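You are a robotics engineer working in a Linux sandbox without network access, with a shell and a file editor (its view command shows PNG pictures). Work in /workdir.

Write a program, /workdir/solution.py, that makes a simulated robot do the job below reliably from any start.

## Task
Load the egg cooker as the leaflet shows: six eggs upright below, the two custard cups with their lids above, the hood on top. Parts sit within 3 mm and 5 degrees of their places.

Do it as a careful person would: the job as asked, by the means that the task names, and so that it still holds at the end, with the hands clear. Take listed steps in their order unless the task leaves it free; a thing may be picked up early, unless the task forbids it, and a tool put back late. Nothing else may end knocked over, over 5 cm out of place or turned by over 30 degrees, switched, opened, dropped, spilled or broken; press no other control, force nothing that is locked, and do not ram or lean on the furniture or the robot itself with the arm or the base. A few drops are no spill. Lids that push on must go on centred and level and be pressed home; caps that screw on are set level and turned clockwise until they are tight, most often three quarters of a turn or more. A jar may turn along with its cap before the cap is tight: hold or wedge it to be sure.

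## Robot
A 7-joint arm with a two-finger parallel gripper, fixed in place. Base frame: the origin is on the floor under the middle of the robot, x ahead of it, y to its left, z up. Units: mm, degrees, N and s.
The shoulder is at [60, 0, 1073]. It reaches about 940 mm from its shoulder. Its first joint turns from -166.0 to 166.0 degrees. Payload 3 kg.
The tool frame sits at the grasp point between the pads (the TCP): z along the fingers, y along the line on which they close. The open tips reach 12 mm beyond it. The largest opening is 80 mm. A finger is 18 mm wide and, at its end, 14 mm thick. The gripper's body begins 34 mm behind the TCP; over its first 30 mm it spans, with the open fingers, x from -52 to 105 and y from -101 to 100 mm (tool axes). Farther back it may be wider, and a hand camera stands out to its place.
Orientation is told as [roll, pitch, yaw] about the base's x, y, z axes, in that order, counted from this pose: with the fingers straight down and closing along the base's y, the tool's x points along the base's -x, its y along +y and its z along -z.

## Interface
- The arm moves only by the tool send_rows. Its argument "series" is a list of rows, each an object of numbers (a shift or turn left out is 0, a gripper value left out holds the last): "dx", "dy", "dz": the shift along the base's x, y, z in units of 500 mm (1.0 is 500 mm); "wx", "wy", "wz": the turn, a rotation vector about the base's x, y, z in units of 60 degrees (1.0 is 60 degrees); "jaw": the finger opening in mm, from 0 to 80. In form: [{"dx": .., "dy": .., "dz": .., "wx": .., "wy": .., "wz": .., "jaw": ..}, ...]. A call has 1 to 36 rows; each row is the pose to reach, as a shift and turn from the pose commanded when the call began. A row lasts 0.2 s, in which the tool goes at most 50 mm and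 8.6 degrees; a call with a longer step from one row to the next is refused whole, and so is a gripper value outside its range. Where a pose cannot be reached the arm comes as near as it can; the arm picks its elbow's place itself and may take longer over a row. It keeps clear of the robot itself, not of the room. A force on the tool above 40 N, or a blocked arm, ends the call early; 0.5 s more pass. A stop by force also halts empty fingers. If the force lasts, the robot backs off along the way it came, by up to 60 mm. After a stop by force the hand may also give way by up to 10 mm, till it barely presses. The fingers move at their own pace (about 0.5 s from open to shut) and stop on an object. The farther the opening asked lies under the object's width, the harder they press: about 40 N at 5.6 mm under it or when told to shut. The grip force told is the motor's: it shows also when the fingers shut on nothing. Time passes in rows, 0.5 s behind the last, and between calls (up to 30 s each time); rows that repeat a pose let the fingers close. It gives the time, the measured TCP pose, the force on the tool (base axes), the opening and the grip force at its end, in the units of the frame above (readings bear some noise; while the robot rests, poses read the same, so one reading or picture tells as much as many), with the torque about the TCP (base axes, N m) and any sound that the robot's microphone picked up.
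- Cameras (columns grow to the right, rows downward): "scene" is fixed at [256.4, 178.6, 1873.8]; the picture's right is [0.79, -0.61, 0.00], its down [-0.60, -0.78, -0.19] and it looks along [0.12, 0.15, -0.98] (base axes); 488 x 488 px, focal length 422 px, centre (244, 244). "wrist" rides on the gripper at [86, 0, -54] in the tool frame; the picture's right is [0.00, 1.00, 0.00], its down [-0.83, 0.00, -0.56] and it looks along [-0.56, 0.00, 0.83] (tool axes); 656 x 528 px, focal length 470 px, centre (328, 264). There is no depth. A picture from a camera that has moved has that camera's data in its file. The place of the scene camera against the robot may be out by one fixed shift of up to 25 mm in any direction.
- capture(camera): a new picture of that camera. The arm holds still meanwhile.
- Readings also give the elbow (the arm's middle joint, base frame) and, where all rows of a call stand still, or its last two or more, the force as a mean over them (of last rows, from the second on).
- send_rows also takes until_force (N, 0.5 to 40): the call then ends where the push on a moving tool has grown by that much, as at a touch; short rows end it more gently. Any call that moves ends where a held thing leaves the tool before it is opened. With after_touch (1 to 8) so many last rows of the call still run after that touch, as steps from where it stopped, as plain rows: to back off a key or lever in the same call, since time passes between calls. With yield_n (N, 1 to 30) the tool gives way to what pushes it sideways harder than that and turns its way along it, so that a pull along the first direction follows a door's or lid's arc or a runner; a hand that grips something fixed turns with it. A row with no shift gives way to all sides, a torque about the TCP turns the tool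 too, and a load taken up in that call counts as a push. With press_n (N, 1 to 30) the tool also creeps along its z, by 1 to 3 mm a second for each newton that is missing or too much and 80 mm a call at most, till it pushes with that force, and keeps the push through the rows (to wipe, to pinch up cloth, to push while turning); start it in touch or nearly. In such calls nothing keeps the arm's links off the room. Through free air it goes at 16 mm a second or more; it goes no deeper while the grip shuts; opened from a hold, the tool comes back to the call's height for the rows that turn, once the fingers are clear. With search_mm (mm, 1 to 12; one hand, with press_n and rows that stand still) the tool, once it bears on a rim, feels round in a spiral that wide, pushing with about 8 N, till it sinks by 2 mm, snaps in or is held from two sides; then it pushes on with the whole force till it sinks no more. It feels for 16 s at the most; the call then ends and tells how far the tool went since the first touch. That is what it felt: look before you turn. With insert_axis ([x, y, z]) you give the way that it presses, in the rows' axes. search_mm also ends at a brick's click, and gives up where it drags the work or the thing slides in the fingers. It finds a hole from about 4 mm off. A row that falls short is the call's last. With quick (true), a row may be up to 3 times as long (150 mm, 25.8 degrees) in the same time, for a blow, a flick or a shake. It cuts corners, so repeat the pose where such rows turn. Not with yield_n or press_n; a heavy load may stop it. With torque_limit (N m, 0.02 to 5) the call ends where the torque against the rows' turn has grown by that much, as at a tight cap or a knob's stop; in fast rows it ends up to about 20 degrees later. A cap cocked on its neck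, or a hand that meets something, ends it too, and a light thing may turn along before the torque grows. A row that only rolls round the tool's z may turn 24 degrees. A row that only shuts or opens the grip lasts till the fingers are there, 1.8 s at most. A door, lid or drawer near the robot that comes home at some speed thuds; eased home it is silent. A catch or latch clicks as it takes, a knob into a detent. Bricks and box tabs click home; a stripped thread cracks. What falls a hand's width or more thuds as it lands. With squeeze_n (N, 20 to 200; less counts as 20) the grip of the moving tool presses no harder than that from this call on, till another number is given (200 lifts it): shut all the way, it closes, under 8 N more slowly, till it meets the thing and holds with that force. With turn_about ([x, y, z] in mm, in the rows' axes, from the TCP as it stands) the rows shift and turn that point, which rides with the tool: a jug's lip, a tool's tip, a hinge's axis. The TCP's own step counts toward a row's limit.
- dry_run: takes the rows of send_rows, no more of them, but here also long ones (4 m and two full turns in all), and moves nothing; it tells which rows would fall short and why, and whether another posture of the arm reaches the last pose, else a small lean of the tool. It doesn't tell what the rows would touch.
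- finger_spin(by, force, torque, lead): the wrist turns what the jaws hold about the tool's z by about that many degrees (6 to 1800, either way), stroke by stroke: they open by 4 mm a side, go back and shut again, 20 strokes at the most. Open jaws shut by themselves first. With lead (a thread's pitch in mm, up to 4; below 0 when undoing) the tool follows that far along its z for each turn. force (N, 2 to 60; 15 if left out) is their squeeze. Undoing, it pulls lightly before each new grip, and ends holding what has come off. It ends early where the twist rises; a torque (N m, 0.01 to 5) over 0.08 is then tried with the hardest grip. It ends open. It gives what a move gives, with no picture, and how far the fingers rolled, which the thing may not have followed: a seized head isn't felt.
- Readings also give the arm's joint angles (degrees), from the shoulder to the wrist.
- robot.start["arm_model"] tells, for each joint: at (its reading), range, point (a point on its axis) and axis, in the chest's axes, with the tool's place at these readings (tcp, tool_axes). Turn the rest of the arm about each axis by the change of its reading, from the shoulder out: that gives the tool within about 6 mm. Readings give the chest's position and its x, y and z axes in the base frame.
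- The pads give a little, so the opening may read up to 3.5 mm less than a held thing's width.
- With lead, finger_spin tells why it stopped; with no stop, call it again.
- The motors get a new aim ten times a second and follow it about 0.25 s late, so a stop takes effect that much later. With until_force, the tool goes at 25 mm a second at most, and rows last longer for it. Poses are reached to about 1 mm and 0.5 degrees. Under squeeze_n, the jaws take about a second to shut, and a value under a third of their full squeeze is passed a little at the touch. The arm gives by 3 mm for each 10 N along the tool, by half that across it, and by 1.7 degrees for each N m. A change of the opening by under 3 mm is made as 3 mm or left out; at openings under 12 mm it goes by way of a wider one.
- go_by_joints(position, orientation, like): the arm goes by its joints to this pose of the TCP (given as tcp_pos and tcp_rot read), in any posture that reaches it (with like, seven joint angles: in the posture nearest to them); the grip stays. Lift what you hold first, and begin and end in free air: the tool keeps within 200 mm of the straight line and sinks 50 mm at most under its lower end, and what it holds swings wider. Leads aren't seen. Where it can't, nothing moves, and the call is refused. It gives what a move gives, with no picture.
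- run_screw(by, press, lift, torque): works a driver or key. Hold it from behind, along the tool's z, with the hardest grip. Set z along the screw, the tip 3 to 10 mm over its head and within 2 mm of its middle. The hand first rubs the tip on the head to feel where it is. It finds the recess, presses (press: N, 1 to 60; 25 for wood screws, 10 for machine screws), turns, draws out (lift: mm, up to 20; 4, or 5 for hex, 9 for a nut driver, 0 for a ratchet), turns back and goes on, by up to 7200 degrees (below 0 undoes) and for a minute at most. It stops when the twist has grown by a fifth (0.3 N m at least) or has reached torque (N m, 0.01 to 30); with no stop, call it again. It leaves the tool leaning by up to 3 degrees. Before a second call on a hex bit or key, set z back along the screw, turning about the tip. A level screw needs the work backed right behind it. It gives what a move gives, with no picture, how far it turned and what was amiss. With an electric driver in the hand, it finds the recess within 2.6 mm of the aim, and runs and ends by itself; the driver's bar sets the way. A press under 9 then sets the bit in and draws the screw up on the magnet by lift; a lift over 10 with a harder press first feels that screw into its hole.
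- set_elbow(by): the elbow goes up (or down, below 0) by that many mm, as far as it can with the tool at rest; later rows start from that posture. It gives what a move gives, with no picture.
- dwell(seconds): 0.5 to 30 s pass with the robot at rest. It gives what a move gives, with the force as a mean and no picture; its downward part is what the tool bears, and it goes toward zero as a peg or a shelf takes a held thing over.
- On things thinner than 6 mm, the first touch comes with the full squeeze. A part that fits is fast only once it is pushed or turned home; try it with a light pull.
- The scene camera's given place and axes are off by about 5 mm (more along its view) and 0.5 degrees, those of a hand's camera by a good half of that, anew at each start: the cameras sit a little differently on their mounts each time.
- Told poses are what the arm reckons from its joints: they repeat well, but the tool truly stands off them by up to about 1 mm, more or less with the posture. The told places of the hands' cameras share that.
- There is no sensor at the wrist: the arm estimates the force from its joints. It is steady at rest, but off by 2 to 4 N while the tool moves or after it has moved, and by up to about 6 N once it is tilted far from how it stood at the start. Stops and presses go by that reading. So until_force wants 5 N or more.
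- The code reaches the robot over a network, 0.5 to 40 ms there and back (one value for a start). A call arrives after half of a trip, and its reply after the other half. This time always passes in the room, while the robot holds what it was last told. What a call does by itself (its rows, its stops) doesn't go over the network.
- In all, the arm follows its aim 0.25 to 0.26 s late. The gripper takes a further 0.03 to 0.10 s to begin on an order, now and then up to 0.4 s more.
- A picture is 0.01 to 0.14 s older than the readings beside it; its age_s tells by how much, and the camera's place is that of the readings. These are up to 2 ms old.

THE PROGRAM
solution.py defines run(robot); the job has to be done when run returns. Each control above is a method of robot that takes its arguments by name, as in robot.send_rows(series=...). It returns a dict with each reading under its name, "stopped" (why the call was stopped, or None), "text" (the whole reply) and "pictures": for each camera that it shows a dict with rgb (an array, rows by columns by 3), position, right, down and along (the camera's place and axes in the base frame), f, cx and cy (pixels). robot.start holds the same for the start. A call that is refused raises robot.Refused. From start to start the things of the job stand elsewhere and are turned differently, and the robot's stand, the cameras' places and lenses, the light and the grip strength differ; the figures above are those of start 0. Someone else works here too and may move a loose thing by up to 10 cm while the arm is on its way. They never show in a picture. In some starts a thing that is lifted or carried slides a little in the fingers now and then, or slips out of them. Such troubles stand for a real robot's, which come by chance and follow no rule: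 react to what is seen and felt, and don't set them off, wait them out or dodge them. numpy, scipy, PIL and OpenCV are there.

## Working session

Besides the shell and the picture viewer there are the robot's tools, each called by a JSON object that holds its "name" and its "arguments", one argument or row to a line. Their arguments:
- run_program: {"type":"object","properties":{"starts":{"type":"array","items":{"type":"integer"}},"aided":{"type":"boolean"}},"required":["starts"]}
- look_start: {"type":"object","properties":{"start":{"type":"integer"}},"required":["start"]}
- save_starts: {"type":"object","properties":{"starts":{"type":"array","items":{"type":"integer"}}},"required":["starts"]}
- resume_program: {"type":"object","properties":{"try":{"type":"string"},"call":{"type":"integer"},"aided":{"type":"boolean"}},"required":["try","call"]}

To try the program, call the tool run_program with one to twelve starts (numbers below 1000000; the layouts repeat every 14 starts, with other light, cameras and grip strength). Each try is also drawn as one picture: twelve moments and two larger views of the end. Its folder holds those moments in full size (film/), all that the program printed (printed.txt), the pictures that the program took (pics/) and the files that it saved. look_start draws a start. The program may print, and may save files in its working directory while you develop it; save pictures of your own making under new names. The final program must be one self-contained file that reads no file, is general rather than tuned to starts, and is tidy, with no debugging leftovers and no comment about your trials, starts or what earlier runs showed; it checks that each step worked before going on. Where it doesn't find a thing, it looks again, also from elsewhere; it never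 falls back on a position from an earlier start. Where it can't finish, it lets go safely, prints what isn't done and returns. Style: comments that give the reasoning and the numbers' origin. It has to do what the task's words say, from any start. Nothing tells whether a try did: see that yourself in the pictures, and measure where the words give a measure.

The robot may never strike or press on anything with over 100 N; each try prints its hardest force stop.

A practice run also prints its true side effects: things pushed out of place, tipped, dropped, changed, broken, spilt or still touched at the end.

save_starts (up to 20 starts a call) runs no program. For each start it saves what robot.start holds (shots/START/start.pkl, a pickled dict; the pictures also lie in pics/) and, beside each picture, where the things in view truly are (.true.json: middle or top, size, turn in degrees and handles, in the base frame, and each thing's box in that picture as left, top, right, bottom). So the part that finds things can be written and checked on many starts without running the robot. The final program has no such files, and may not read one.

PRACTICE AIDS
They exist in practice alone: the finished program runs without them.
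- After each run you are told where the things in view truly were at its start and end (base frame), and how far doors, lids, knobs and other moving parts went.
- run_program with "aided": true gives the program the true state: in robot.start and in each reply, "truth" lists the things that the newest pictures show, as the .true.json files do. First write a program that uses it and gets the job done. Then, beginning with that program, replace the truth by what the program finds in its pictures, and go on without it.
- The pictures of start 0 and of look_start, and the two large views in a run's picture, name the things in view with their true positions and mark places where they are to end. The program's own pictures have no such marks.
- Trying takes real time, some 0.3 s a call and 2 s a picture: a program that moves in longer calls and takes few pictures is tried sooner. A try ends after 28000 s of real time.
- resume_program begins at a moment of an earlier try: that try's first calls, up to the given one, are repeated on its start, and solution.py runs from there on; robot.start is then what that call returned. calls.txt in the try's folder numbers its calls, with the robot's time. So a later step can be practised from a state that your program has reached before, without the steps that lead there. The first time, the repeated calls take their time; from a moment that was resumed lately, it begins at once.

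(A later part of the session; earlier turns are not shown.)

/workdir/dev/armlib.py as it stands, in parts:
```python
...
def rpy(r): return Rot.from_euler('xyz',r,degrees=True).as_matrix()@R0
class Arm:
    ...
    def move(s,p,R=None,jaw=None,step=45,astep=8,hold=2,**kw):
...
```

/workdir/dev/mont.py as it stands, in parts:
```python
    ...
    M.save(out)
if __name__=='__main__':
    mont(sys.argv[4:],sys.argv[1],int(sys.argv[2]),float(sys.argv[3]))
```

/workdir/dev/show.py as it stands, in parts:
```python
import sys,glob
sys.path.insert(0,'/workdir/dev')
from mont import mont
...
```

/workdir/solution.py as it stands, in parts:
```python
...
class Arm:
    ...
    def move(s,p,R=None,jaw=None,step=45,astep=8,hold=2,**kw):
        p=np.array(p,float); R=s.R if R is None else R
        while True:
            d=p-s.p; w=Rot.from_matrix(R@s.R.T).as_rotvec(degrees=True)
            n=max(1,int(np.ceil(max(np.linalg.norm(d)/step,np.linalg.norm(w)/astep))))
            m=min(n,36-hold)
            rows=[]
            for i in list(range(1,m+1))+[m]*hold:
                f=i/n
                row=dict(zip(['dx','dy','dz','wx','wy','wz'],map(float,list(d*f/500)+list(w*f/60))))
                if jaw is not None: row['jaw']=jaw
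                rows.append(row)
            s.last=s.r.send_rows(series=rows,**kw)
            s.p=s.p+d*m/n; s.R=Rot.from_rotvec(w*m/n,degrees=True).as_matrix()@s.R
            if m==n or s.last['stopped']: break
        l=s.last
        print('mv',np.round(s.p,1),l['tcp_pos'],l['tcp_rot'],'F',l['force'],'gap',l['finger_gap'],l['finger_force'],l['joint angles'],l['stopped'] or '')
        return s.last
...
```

View /workdir/view/a.png

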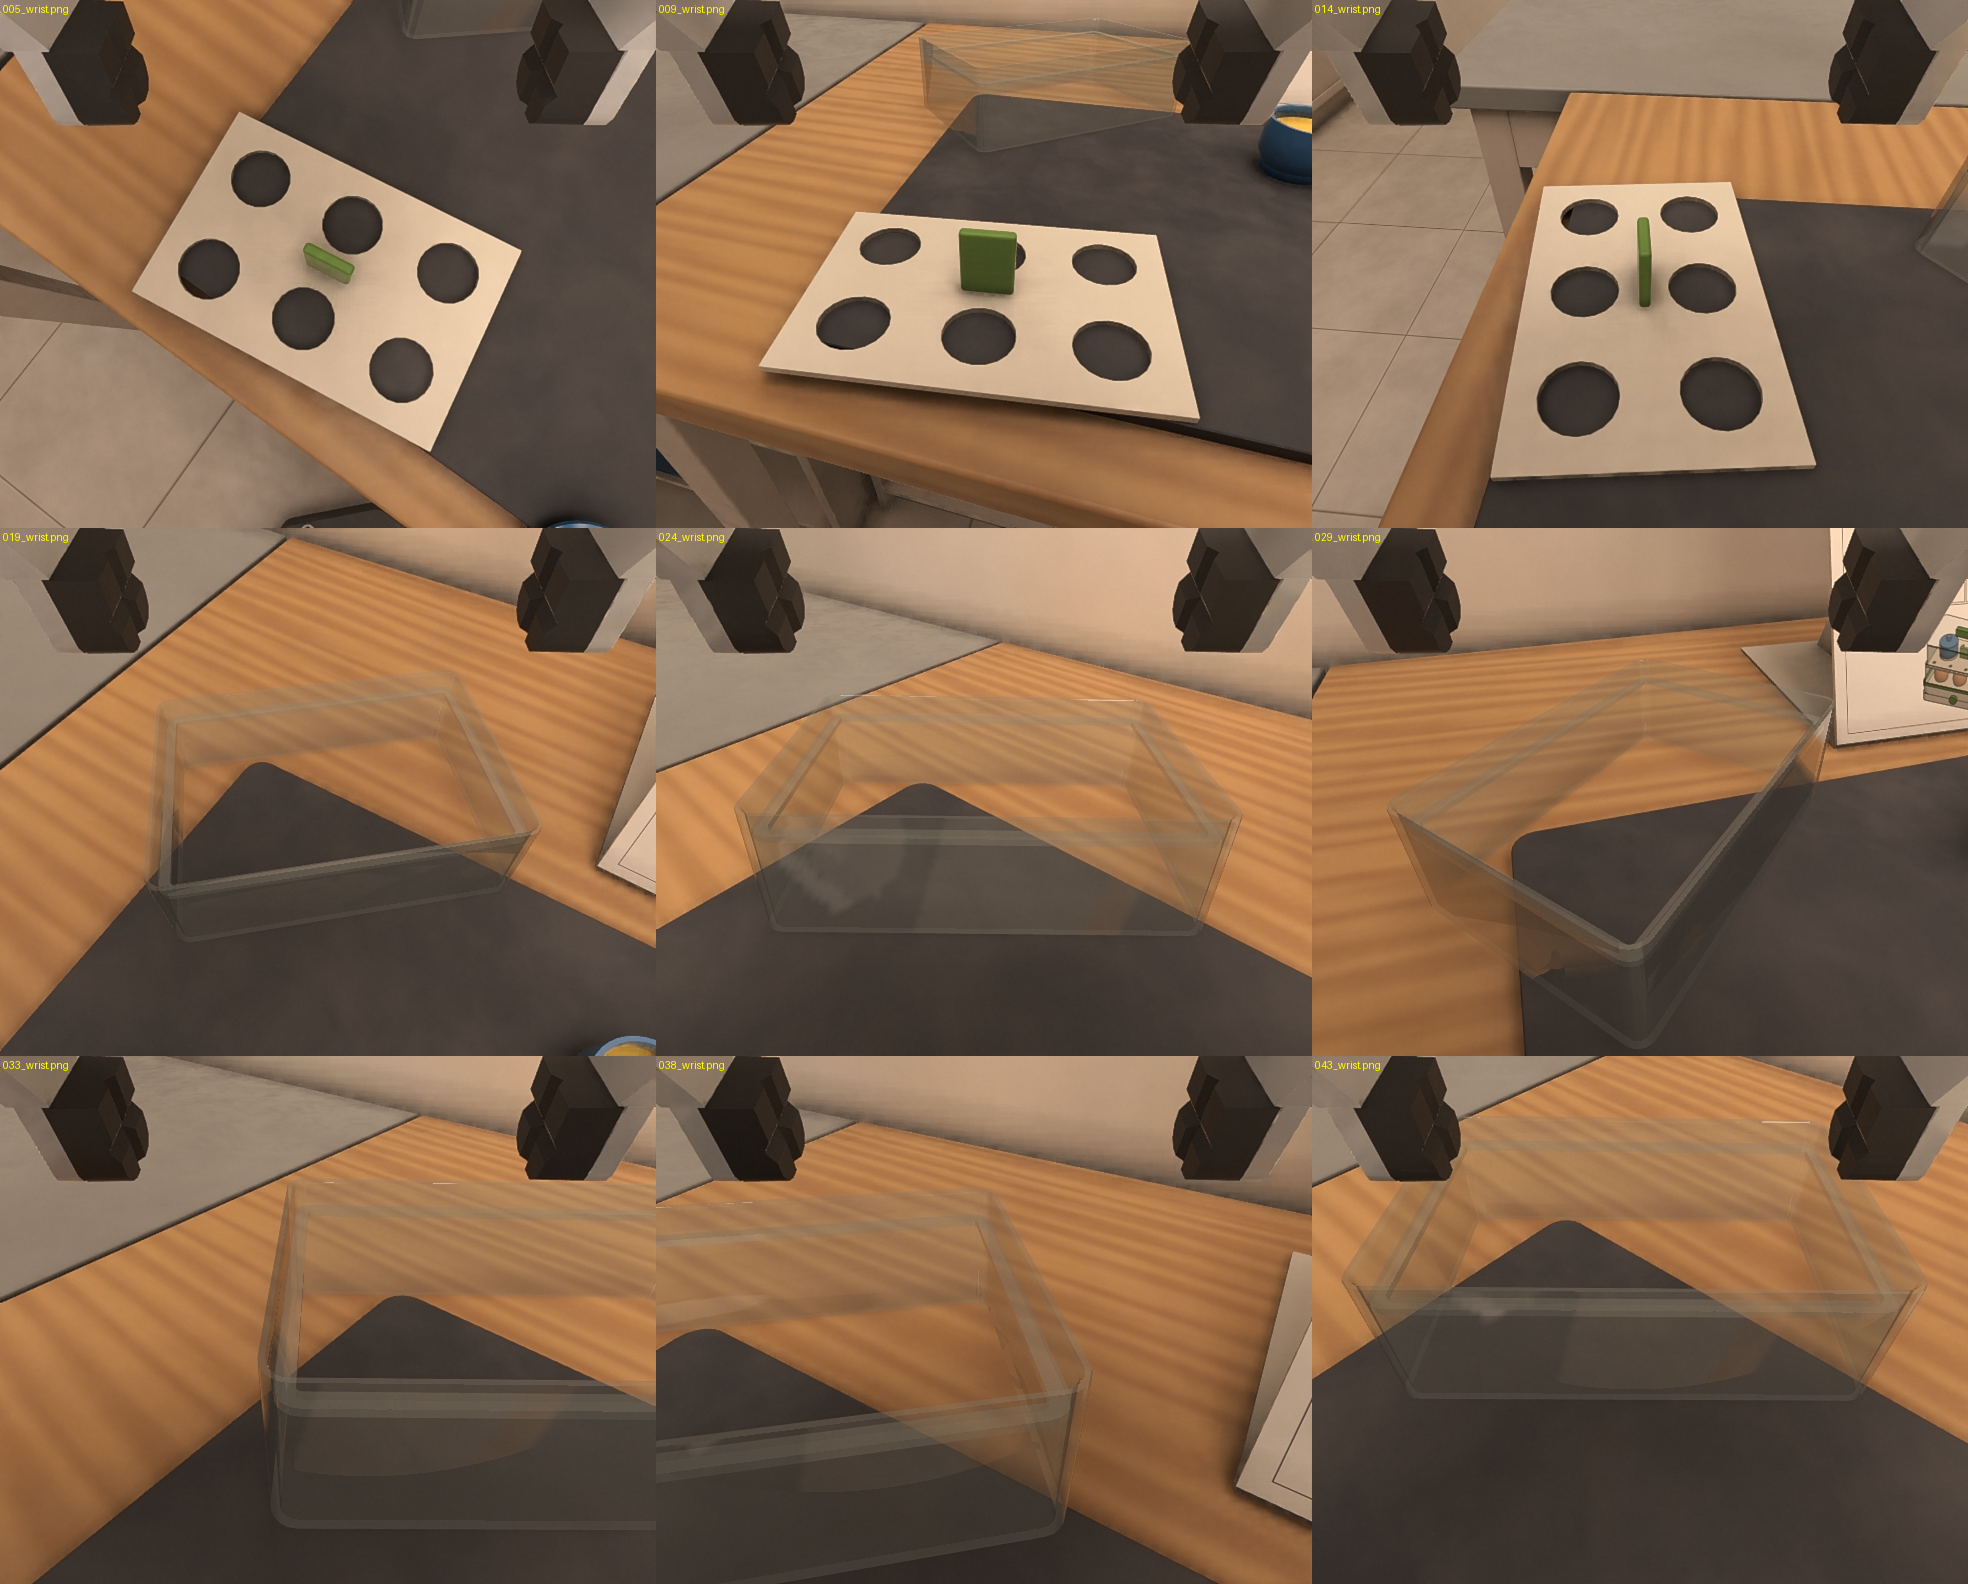

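View /workdir/view/b.png

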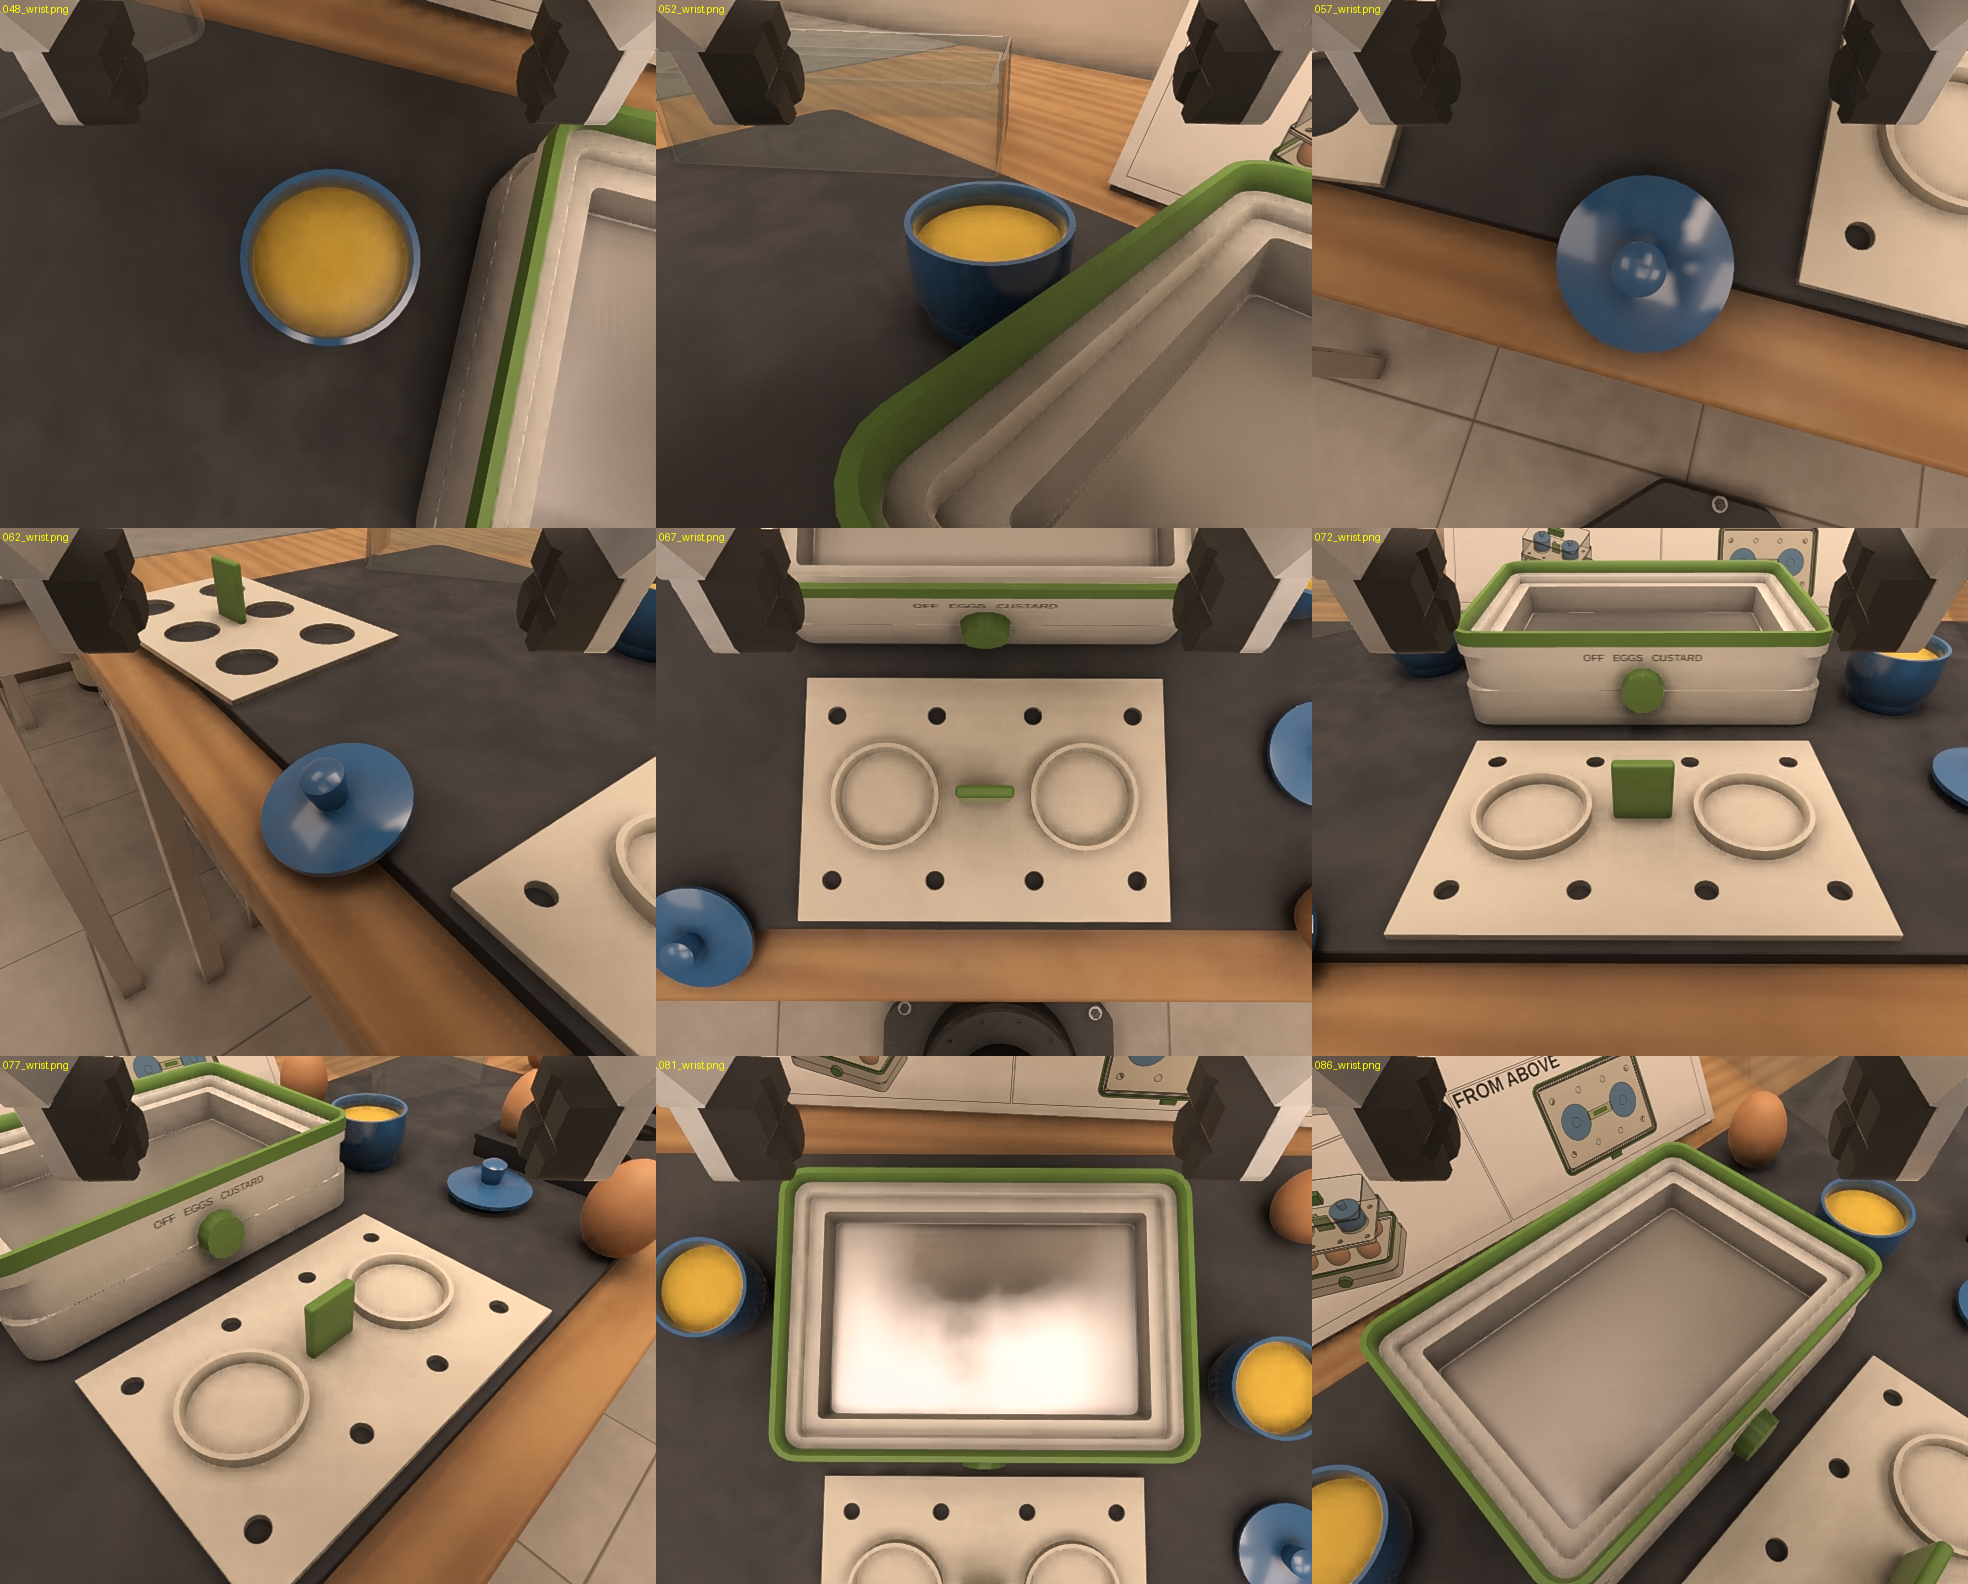

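View /workdir/view/c.png

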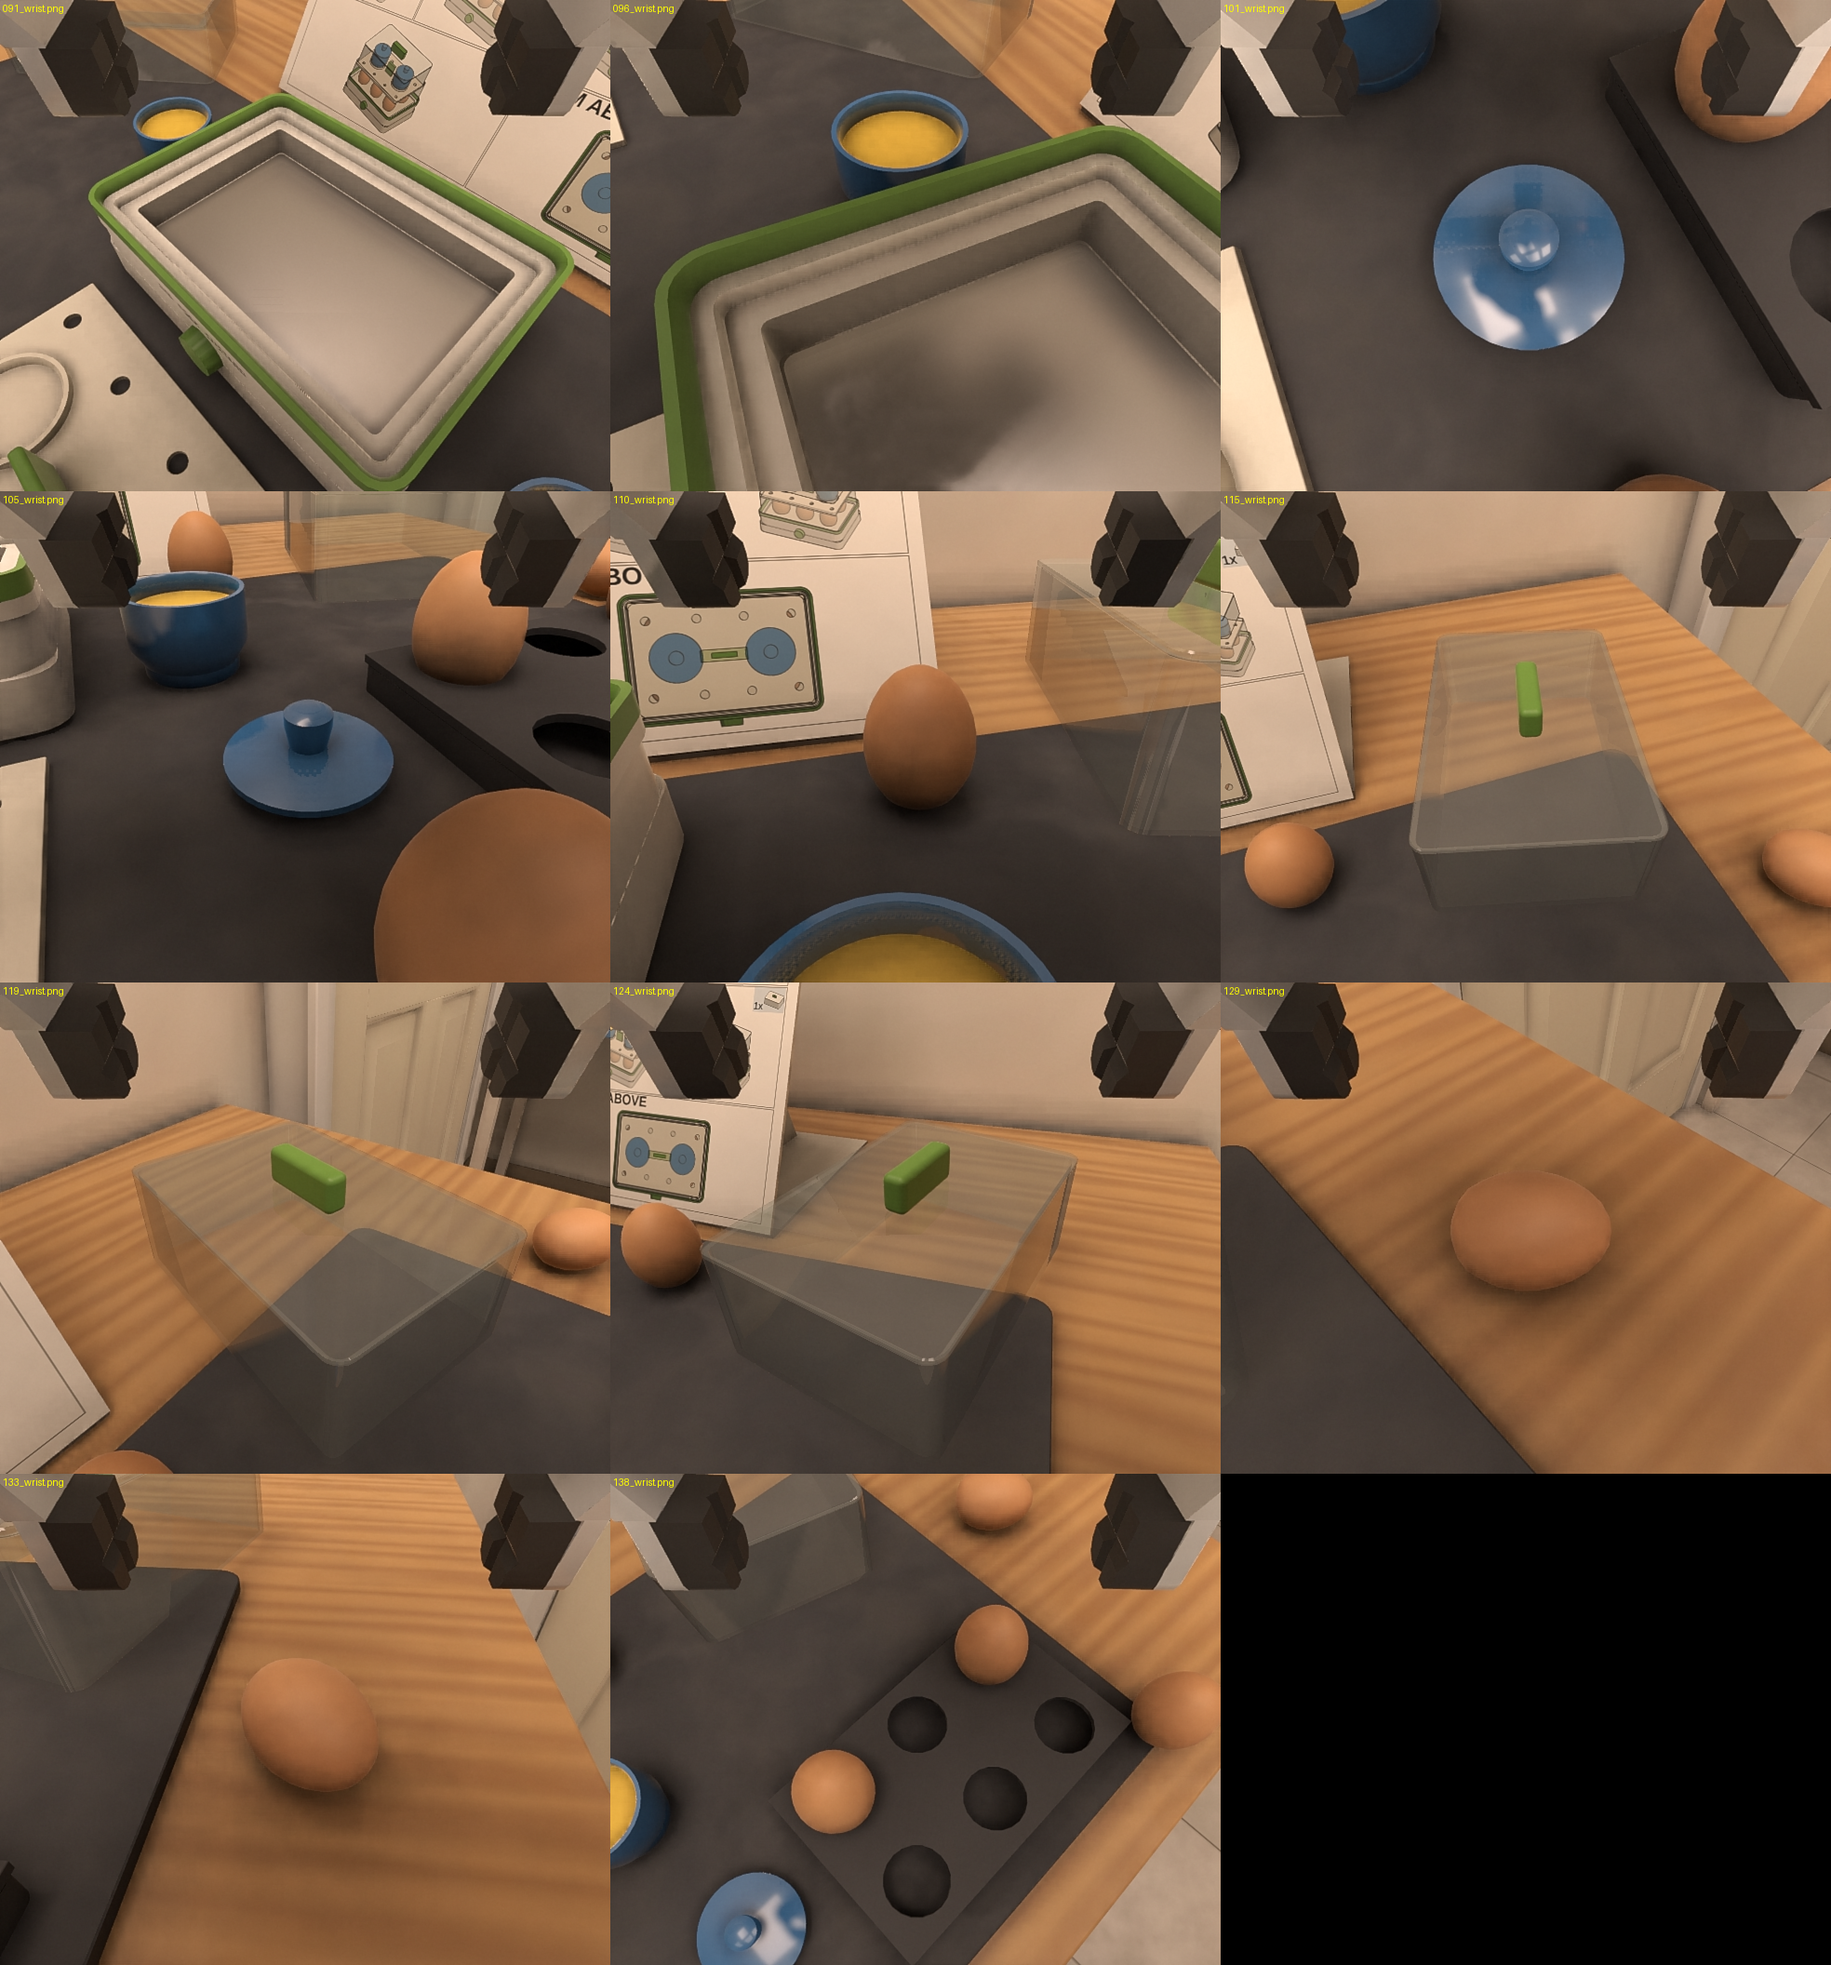

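```bash
cd /workdir; cat dev/armlib.py > solution.py; cat >> solution.py <<'E'
def run(robot):
    a=Arm(robot)
    r=robot.dry_run(series=[{'dx':0.5},{'dx':1.6,'dz':-0.3},{'dx':0.5,'wz':-2.5}]); print({k:v for k,v in r.items()})
    r=robot.dry_run(series=[{'dx':0.5}]); print({k:v for k,v in r.items()})
    # free table spot for start 5: right of the board
    spot=np.array([800.,-20,0])
    spot=np.array([130.,720,0])
    def touch(R,z0,jaw):
        a.move([a.p[0],a.p[1],900],jaw=jaw); a.move([spot[0],spot[1],900],R); a.move([spot[0],spot[1],z0])
        r=a.move([spot[0],spot[1],735],step=2.5,until_force=6)
        print('TOUCH',np.round(r['tcp_pos'][2]-740,1),r['tcp_rot'],r['force'],r['moment'],r['stopped'])
        a.p=np.array(r['tcp_pos']); a.move(a.p+[0,0,40])
        return r
    spot=np.array([40.,745,0])
    a.move([a.p[0],a.p[1],1000]); a.move([spot[0],spot[1],1000],rpy([0,0,45]))
    robot.capture(camera='scene')
    for p,j in [(0,80),(0,0),(0,40),(20,40),(35,40),(45,40),(-15,40),(-25,40),(-35,40),(-45,40)]:
        r=touch(rpy([0,p,45]),800 if p<-20 else 780,j)
    print(r['text'])
E
python3 - <<'E'
import json
for i in (3,5):
    print([ (t['name'],t['centre']) for t in json.load(open(f'/workdir/shots/{i}/pics/000_scene.true.json'))['things'] if t['name'] in('egg rack','steam collar')])
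import pickle,numpy as np
for i,px in ((5,[(30,95),(0,150),(430,370),(487,115),(400,300)]),(3,[(45,165),(210,12),(380,400),(487,260)])):
    p=pickle.load(open(f'/workdir/shots/{i}/start.pkl','rb'))['pictures']['scene']
    for u,v in px:
        d=p['right']*(u-p['cx'])+p['down']*(v-p['cy'])+p['along']*p['f']
        print(i,u,v,np.round(p['position']+d*(740-p['position'][2])/d[2]))
E
```

```text
[('egg rack', [168.0, 646.0, 769.0]), ('steam collar', [351.0, 747.0, 779.0])]
[('egg rack', [239.0, 585.0, 769.0]), ('steam collar', [367.0, 743.0, 779.0])]
5 30 95 [159. 934. 740.]
5 0 150 [ 39. 800. 740.]
5 430 370 [ 845. -149.  740.]
5 487 115 [1317.  393.  740.]
5 400 300 [856.  27. 740.]
3 45 165 [-136.  625.  740.]
3 210 12 [ 422. 1178.  740.]
3 380 400 [ 808. -153.  740.]
3 487 260 [1193.  207.  740.]
```

```bash
cd /workdir; sed -i 's/spot=np.array(\[40.,745,0\])/spot=np.array([712.,-86,0])/' solution.py; sed -i "s/^        print('mv'/        if kw: print('mv'/" solution.py
```

```text
(no output)
```

{"name": "run_program", "arguments": {
  "starts": [1],
  "aided": true
}}

```text
start 1: the program ran to its end; ended at 93 s after 55 calls; force stops 1, the hardest at 40 N; side effects: none; picture: runs/005_start1/film.png
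truly, at the start (base frame, mm): egg rack middle [98.0, 515.0, 769.0], turned -45.0 degrees; egg middle [477.0, 84.0, 782.0], turned -45.0 degrees; egg middle [494.0, 202.0, 776.0], turned -71.0 degrees; egg middle [752.0, 20.0, 762.0], turned 31.0 degrees; egg middle [633.0, 94.0, 776.0], turned -163.0 degrees; egg middle [565.0, -4.0, 782.0], turned -45.0 degrees; egg middle [600.0, 166.0, 776.0], turned 42.0 degrees; steam collar middle [231.0, 684.0, 779.0], turned -131.0 degrees; cup shelf middle [310.0, 281.0, 766.0], turned -45.0 degrees; custard cup middle [264.0, 508.0, 768.0], turned -68.0 degrees; cup lid middle [174.0, 378.0, 761.0], turned 10.0 degrees; custard cup middle [547.0, 292.0, 768.0], turned -45.0 degrees; cup lid middle [402.0, 121.0, 761.0], turned -34.0 degrees; steam hood middle [743.0, 251.0, 793.0], turned -114.0 degrees
truly, at the end (base frame, mm): egg rack middle [98.0, 515.0, 769.0], turned -45.0 degrees; egg middle [477.0, 84.0, 782.0], turned -45.0 degrees; egg middle [494.0, 202.0, 776.0], turned -71.0 degrees; egg middle [752.0, 20.0, 762.0], turned 31.0 degrees; egg middle [633.0, 94.0, 776.0], turned -163.0 degrees; egg middle [565.0, -4.0, 782.0], turned -45.0 degrees; egg middle [600.0, 166.0, 776.0], turned 42.0 degrees; steam collar middle [231.0, 684.0, 779.0], turned -131.0 degrees; cup shelf middle [310.0, 281.0, 766.0], turned -45.0 degrees; custard cup middle [264.0, 508.0, 768.0], turned -68.0 degrees; cup lid middle [174.0, 378.0, 761.0], turned 10.0 degrees; custard cup middle [547.0, 292.0, 768.0], turned -45.0 degrees; cup lid middle [402.0, 121.0, 761.0], turned -34.0 degrees; steam hood middle [743.0, 251.0, 793.0], turned -114.0 degrees
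] stopped in row 12: the force on the tool changed by as much as was asked; the commanded pose now lies on the row's line, as far along as the tool got
TOUCH 14.3 [-0.1, -14.8, 44.9] [-1.4, -2.3, 2.3] [0.08, -0.01, -0.24] stopped in row 12: the force on the tool changed by as much as was asked; the commanded pose now lies on the row's line, as far along as the tool got
mv [712. -86. 735.] [712.1, -86.2, 754.9] [-0.1, -24.8, 45.1] F [-1.8, -1.4, 2.9] gap 39.9 0.0 [-27.1, 46.5, 19.6, 107.9, 26.9, 16.1, -85.2] stopped in row 21: the force on the tool changed by as much as was asked; the commanded pose now lies on the row's line, as far along as the tool got
TOUCH 14.9 [-0.1, -24.8, 45.1] [-1.8, -1.4, 2.9] [0.04, 0.16, -0.25] stopped in row 21: the force on the tool changed by as much as was asked; the commanded pose now lies on the row's line, as far along as the tool got
mv [712. -86. 735.] [711.4, -85.6, 755.2] [-0.1, -35.1, 45.0] F [0.0, -1.8, 2.2] gap 39.9 0.1 [-38.0, 50.1, 31.0, 108.6, 40.3, 12.8, -103.7] stopped in row 20: the force on the tool passed its limit at 40 N (the readings are from after the stop); the commanded pose is now the measured one
TOUCH 15.2 [-0.1, -35.1, 45.0] [0.0, -1.8, 2.2] [-0.04, 0.19, -0.34] stopped in row 20: the force on the tool passed its limit at 40 N (the readings are from after the stop); the commanded pose is now the measured one
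mv [712. -86. 735.] [712.4, -86.0, 772.9] [-0.1, -45.0, 45.1] F [-1.8, -1.2, 1.8] gap 39.9 0.0 [-47.0, 52.1, 39.6, 108.9, 53.4, 14.2, -120.8] stopped in row 13: the force on the tool changed by as much as was asked; the commanded pose now lies on the row's line, as far along as the tool got
TOUCH 32.9 [-0.1, -45.0, 45.1] [-1.8, -1.2, 1.8] [0.18, 0.26, -0.23] stopped in row 13: the force on the tool changed by as much as was asked; the commanded pose now lies on the row's line, as far along as the tool got
clock: 92.3
tcp_pos: [712.4, -86.0, 772.9]
tcp_rot: [-0.1, -45.0, 45.1]
force: [-1.8, -1.2, 1.8]
moment: [0.18, 0.26, -0.23]
finger_gap: 39.9
finger_force: 0.0
joint angles: [-47.0, 52.1, 39.6, 108.9, 53.4, 14.2, -120.8]
elbow: [295.0, -175.1, 1217.0]
joints allow a turn about the tool's z of: [250.0, -170.0]
chest position: [-0.1, -0.0, 1072.8]
chest axes: [[1.0, 0.0, 0.0], [0.0, 1.0, 0.0], [0.0, 0.0, 1.0]]
stops so far: 1, the hardest at 40 N
stopped in row 13: the force on the tool changed by as much as was asked; the commanded pose now lies on the row's line, as far along as the tool got
```

```bash
cd /workdir; head -2 runs/005_start1/printed.txt | cut -c1-1500; grep TOUCH runs/005_start1/printed.txt | cut -c1-130
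```

```text
{'stopped': None, 'text': 'would fall short: row 2, 3 (row 2: the arm is stretched; short by 471.0 mm and 0.0 degrees; another posture of the arm reaches the last pose)', 'would fall short': 'row 2, 3 (row 2: the arm is stretched; short by 471.0 mm and 0.0 degrees; another posture of the arm reaches the last pose)', 'truth': [{'name': 'egg rack', 'centre': [98.0, 515.0, 769.0], 'size': [190.0, 126.0, 42.0], 'yaw': -45.0, 'tilt': 0, 'foot_top_z': [748.0, 790.0]}, {'name': 'egg', 'centre': [477.0, 84.0, 782.0], 'size': [43.0, 43.0, 56.0], 'yaw': -45.0, 'tilt': 0, 'foot_top_z': [754.0, 810.0]}, {'name': 'egg', 'centre': [494.0, 202.0, 776.0], 'size': [43.0, 43.0, 56.0], 'yaw': -71.0, 'tilt': 0, 'foot_top_z': [748.0, 804.0]}, {'name': 'egg', 'centre': [752.0, 20.0, 762.0], 'size': [43.0, 43.0, 56.0], 'yaw': 31.0, 'tilt': 90, 'foot_top_z': [733.0, 790.0]}, {'name': 'egg', 'centre': [633.0, 94.0, 776.0], 'size': [43.0, 43.0, 56.0], 'yaw': -163.0, 'tilt': 0, 'foot_top_z': [748.0, 804.0]}, {'name': 'egg', 'centre': [565.0, -4.0, 782.0], 'size': [43.0, 43.0, 56.0], 'yaw': -45.0, 'tilt': 0, 'foot_top_z': [754.0, 810.0]}, {'name': 'egg', 'centre': [600.0, 166.0, 776.0], 'size': [43.0, 43.0, 56.0], 'yaw': 42.0, 'tilt': 0, 'foot_top_z': [748.0, 804.0]}, {'name': 'steam collar', 'centre': [231.0, 684.0, 779.0], 'size': [202.0, 138.0, 63.0], 'yaw': -131.0, 'tilt': 0, 'foot_top_z': [748.0, 811.0]}, {'name': 'cup shelf', 'centre': [310.0, 281.0, 766.0], 'size': [194.0, 130.0, 36.0], 'yaw': -4
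{'stopped': None, 'text': 'every row is in reach', 'every row is in reach': '', 'truth': [{'name': 'egg rack', 'centre': [98.0, 515.0, 769.0], 'size': [190.0, 126.0, 42.0], 'yaw': -45.0, 'tilt': 0, 'foot_top_z': [748.0, 790.0]}, {'name': 'egg', 'centre': [477.0, 84.0, 782.0], 'size': [43.0, 43.0, 56.0], 'yaw': -45.0, 'tilt': 0, 'foot_top_z': [754.0, 810.0]}, {'name': 'egg', 'centre': [494.0, 202.0, 776.0], 'size': [43.0, 43.0, 56.0], 'yaw': -71.0, 'tilt': 0, 'foot_top_z': [748.0, 804.0]}, {'name': 'egg', 'centre': [752.0, 20.0, 762.0], 'size': [43.0, 43.0, 56.0], 'yaw': 31.0, 'tilt': 90, 'foot_top_z': [733.0, 790.0]}, {'name': 'egg', 'centre': [633.0, 94.0, 776.0], 'size': [43.0, 43.0, 56.0], 'yaw': -163.0, 'tilt': 0, 'foot_top_z': [748.0, 804.0]}, {'name': 'egg', 'centre': [565.0, -4.0, 782.0], 'size': [43.0, 43.0, 56.0], 'yaw': -45.0, 'tilt': 0, 'foot_top_z': [754.0, 810.0]}, {'name': 'egg', 'centre': [600.0, 166.0, 776.0], 'size': [43.0, 43.0, 56.0], 'yaw': 42.0, 'tilt': 0, 'foot_top_z': [748.0, 804.0]}, {'name': 'steam collar', 'centre': [231.0, 684.0, 779.0], 'size': [202.0, 138.0, 63.0], 'yaw': -131.0, 'tilt': 0, 'foot_top_z': [748.0, 811.0]}, {'name': 'cup shelf', 'centre': [310.0, 281.0, 766.0], 'size': [194.0, 130.0, 36.0], 'yaw': -45.0, 'tilt': 0, 'foot_top_z': [748.0, 784.0]}, {'name': 'custard cup', 'centre': [264.0, 508.0, 768.0], 'size': [56.0, 56.0, 40.0], 'yaw': -68.0, 'tilt': 0, 'foot_top_z': [748.0, 788.0]}, {'name': 'cup lid', 'centre': [174.0, 378.0, 761.0
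TOUCH 12.2 [0.0, 0.1, 45.1] [-1.3, -0.8, 1.8] [-0.02, -0.13, -0.33] stopped in row 14: the force on the tool changed by as much as
TOUCH 12.5 [-0.1, 0.0, 45.1] [-1.1, -1.9, 3.3] [0.22, -0.1, -0.23] stopped in row 14: the force on the tool changed by as much as 
TOUCH 12.4 [-0.1, 0.0, 45.1] [-0.3, -1.1, 0.1] [0.01, -0.08, -0.16] stopped in row 14: the force on the tool changed by as much as
TOUCH 14.6 [0.0, 20.3, 45.0] [0.5, -1.2, 2.3] [0.1, 0.16, -0.29] stopped in row 12: the force on the tool changed by as much as wa
TOUCH 15.3 [0.1, 34.9, 45.0] [-1.5, -0.8, 3.8] [0.15, -0.2, -0.32] stopped in row 12: the force on the tool changed by as much as 
TOUCH 15.0 [0.0, 45.1, 44.9] [-2.2, -1.7, 3.0] [0.26, -0.41, -0.02] stopped in row 12: the force on the tool changed by as much as
TOUCH 14.3 [-0.1, -14.8, 44.9] [-1.4, -2.3, 2.3] [0.08, -0.01, -0.24] stopped in row 12: the force on the tool changed by as much 
TOUCH 14.9 [-0.1, -24.8, 45.1] [-1.8, -1.4, 2.9] [0.04, 0.16, -0.25] stopped in row 21: the force on the tool changed by as much a
TOUCH 15.2 [-0.1, -35.1, 45.0] [0.0, -1.8, 2.2] [-0.04, 0.19, -0.34] stopped in row 20: the force on the tool passed its limit at 
TOUCH 32.9 [-0.1, -45.0, 45.1] [-1.8, -1.2, 1.8] [0.18, 0.26, -0.23] stopped in row 13: the force on the tool changed by as much a
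```

View /workdir/runs/005_start1/film.png

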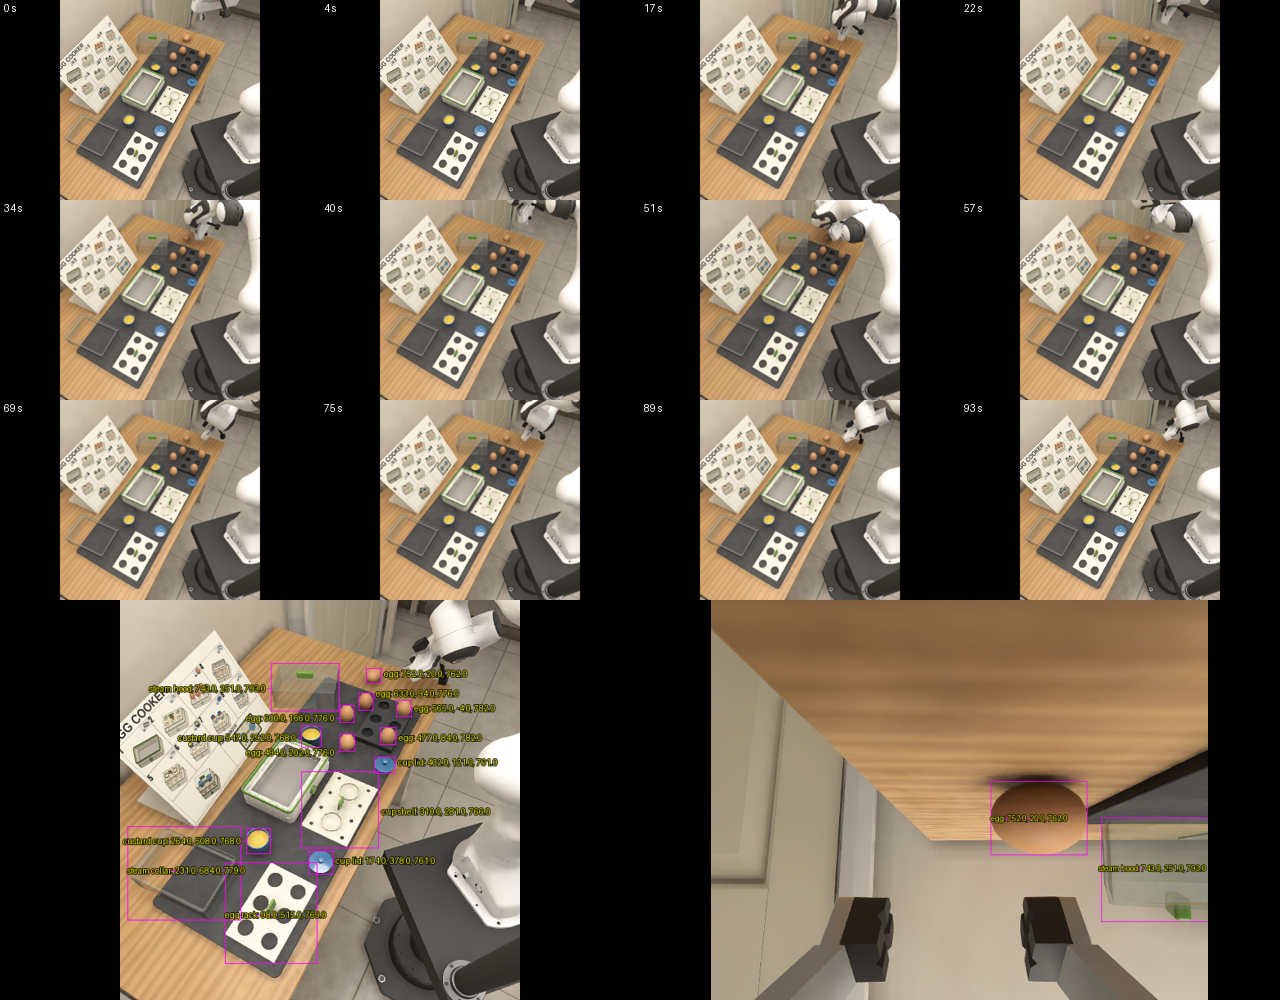

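```bash
cd /workdir; cat > dev/util.py <<'E'
import json,glob,numpy as np,cv2
from PIL import Image
def loadpic(run,n,cam='wrist'):
    f=glob.glob(f'/workdir/runs/{run}*/pics/{n:03d}_{cam}.png')[0]
    d=json.load(open(f[:-4]+'.json')); d={k:(np.array(v) if isinstance(v,list) else v) for k,v in d.items()}
    d['rgb']=np.array(Image.open(f).convert('RGB')); return d
def crop(img,x0,y0,x1,y1,s):
    return cv2.resize(img[y0:y1,x0:x1],None,fx=s,fy=s,interpolation=cv2.INTER_CUBIC)
def save(img,name): Image.fromarray(np.clip(img,0,255).astype(np.uint8)).save(f'/workdir/view/{name}.png')
E
cat > dev/m1.py <<'E'
import sys; sys.path.insert(0,'/workdir/dev')
from util import *
from scipy.spatial.transform import Rotation as Rot
from scipy.optimize import least_squares
# calibrate with shelf + rack outlines and holes, free dims
class V:
    def __init__(s,n):
        d=loadpic('004',n); s.n=n; s.rgb=d['rgb']; s.c=d['position']; s.R=Rot.from_matrix(np.c_[d['right'],d['down'],d['along']]).as_matrix(); s.f=d['f']
        s.g=s.rgb.astype(np.float32).mean(2)
    def cam(s,cal): return s.c+s.R@cal[:3], s.R@Rot.from_rotvec(cal[3:6],degrees=True).as_matrix()
    def proj(s,P,cal):
        c,R=s.cam(cal); q=(P-c)@R; x=q[:,:2]/q[:,2:]
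        return x*s.f*(1+cal[6]/100+cal[7]/100*(x**2).sum(1,keepdims=True))+[327.5,263.5]
def circ(x,y,r,z,n=24,sg=1):
    a=np.arange(n)*2*np.pi/n; N=np.c_[np.cos(a),np.sin(a),0*a]
    return N*r+[x,y,z],N*sg
def rect(a,b,z,n=20,m=.9):
    t=np.linspace(-m,m,n);o=np.ones(n)
    P=np.r_[np.c_[a*t,b*o],np.c_[a*t,-b*o],np.c_[a*o,b*t],np.c_[-a*o,b*t]]
    N=np.repeat([[0,1,0],[0,-1,0],[1,0,0],[-1,0,0]],n,0)
    return np.c_[P,np.full(4*n,z)],N*1.
def cat(L): return np.concatenate([l[0] for l in L]),np.concatenate([l[1] for l in L])
def place(PN,x,y,yaw):
    R=Rot.from_euler('z',yaw,degrees=True).as_matrix(); return PN[0]@R.T+[x,y,0],PN[1]@R.T
def rack(p): 
    x,y,yaw,a,b,z,hx,hy,r=p
    return place(cat([rect(a,b,z)]+[circ(i*hx,j*hy,r,z,sg=-1) for i in(-1,0,1) for j in (-1,1)]),x,y,yaw)
def shelf(p):
    x,y,yaw,a,b,z,h1,h2,hy,r=p
    return place(cat([rect(a,b,z)]+[circ(i,j*hy,r,z,12,sg=-1) for i in(-h2,-h1,h1,h2) for j in (-1,1)]),x,y,yaw)
def search(v,cal,P,N,reach,img=None,pol=-1):
    uv=v.proj(P,cal); T=np.cross([0,0,1],N); t=v.proj(P+T*.3,cal)-uv; n=np.c_[t[:,1],-t[:,0]]; n/=np.linalg.norm(n,axis=1,keepdims=True)
    n*=np.sign(((v.proj(P+N*.3,cal)-uv)*n).sum(1))[:,None]
    s=np.arange(-reach-1,reach+1.01,.25); xy=(uv[:,None]+s[None,:,None]*n[:,None]).astype(np.float32)
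    pr=cv2.remap(v.g if img is None else img,xy[...,0],xy[...,1],cv2.INTER_CUBIC); g=pol*(pr[:,4:]-pr[:,:-4]); ss=s[2:-2]
    k=g[:,1:-1].argmax(1)+1; i=np.arange(len(P)); a,b,c=g[i,k-1],g[i,k],g[i,k+1]
    off=ss[k]+.25*np.clip(.5*(a-c)/np.minimum(a-2*b+c,-1e-6),-1,1)
    ok=(b>8)&(uv[:,0]>8)&(uv[:,0]<648)&(uv[:,1]>8)&(uv[:,1]<520)&~((uv[:,1]>395)&(abs(uv[:,0]-328)>170))
    return uv+off[:,None]*n,n,ok
if __name__=='__main__':
  sets=[(rack,slice(8,17),[5,9,14,62]),(shelf,slice(17,27),[67,72,77,81,86,91])]
  x=np.r_[np.zeros(8),53,583,142,95,63,752,62,31,17.5, 310,352,-45,97,65,752,26,80,45,5]
  views={n:V(n) for _,_,ns in sets for n in ns}
  for reach in (9,6,4,3,2,2):
    obs=[]
    for m,sl,ns in sets:
        for n in ns:
            P,N=m(x[sl]); q,nn,ok=search(views[n],x,P,N,reach)
            c=views[n].cam(x)[0]; d=c-P; facing=(d*N).sum(1)/np.linalg.norm(d,axis=1)
            obs.append((m,sl,views[n],q,nn,ok,np.where(facing>0.05,4.,0)))
    def res(x):
        r=[]
        for m,sl,v,q,nn,ok,dz in obs:
            P=m(x[sl])[0].copy(); P[:,2]-=dz*x[27]/4
            r.append(((v.proj(P,x)-q)*nn).sum(1)[ok&((dz==0)|(reach>0))])
        return np.concatenate(r)
    if len(x)==27: x=np.r_[x,3.]
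    def res2(x):
        r=[]
        for m,sl,v,q,nn,ok,dz in obs:
            P=m(x[sl])[0]
            r.append(((v.proj(P,x)-q)*nn).sum(1)[ok&(dz==0)])
        return np.concatenate(r+[x[27:]-3,x[6:8]*W])
    W=float(sys.argv[1])
    o=least_squares(res2,x,loss='cauchy',f_scale=max(.3,reach/6)); x=o.x
    print(reach,len(o.fun),np.round(np.median(abs(o.fun)),2))
  print('cal',np.round(x[:8],2)); print('rack',np.round(x[8:17],2)); print('shelf',np.round(x[17:27],2))
  np.save('/workdir/dev/cal004.npy',x[:8])
E
python3 dev/m1.py 0.01; python3 dev/m1.py 1000
```

```text
9 937 0.22
6 952 0.17
4 952 0.17
3 952 0.17
2 951 0.16
2 951 0.16
cal [ 1.16  1.27  5.5  -0.12  0.11 -0.06 -0.48 -0.13]
rack [ 51.91 583.57 142.36  94.98  63.01 751.89  61.95  30.99  17.82]
shelf [309.16 352.42 -45.02  96.87  64.87 752.23  25.98  79.94  43.92   4.96]
9 937 0.23
6 950 0.18
4 949 0.17
3 949 0.17
2 948 0.16
2 947 0.16
cal [ 1.17  1.01  4.3  -0.16  0.11 -0.05 -0.   -0.  ]
rack [ 51.92 583.56 142.35  94.96  63.01 751.82  61.99  31.01  17.85]
shelf [309.12 352.41 -45.04  96.81  64.88 752.18  26.01  79.99  43.98   5.01]
```

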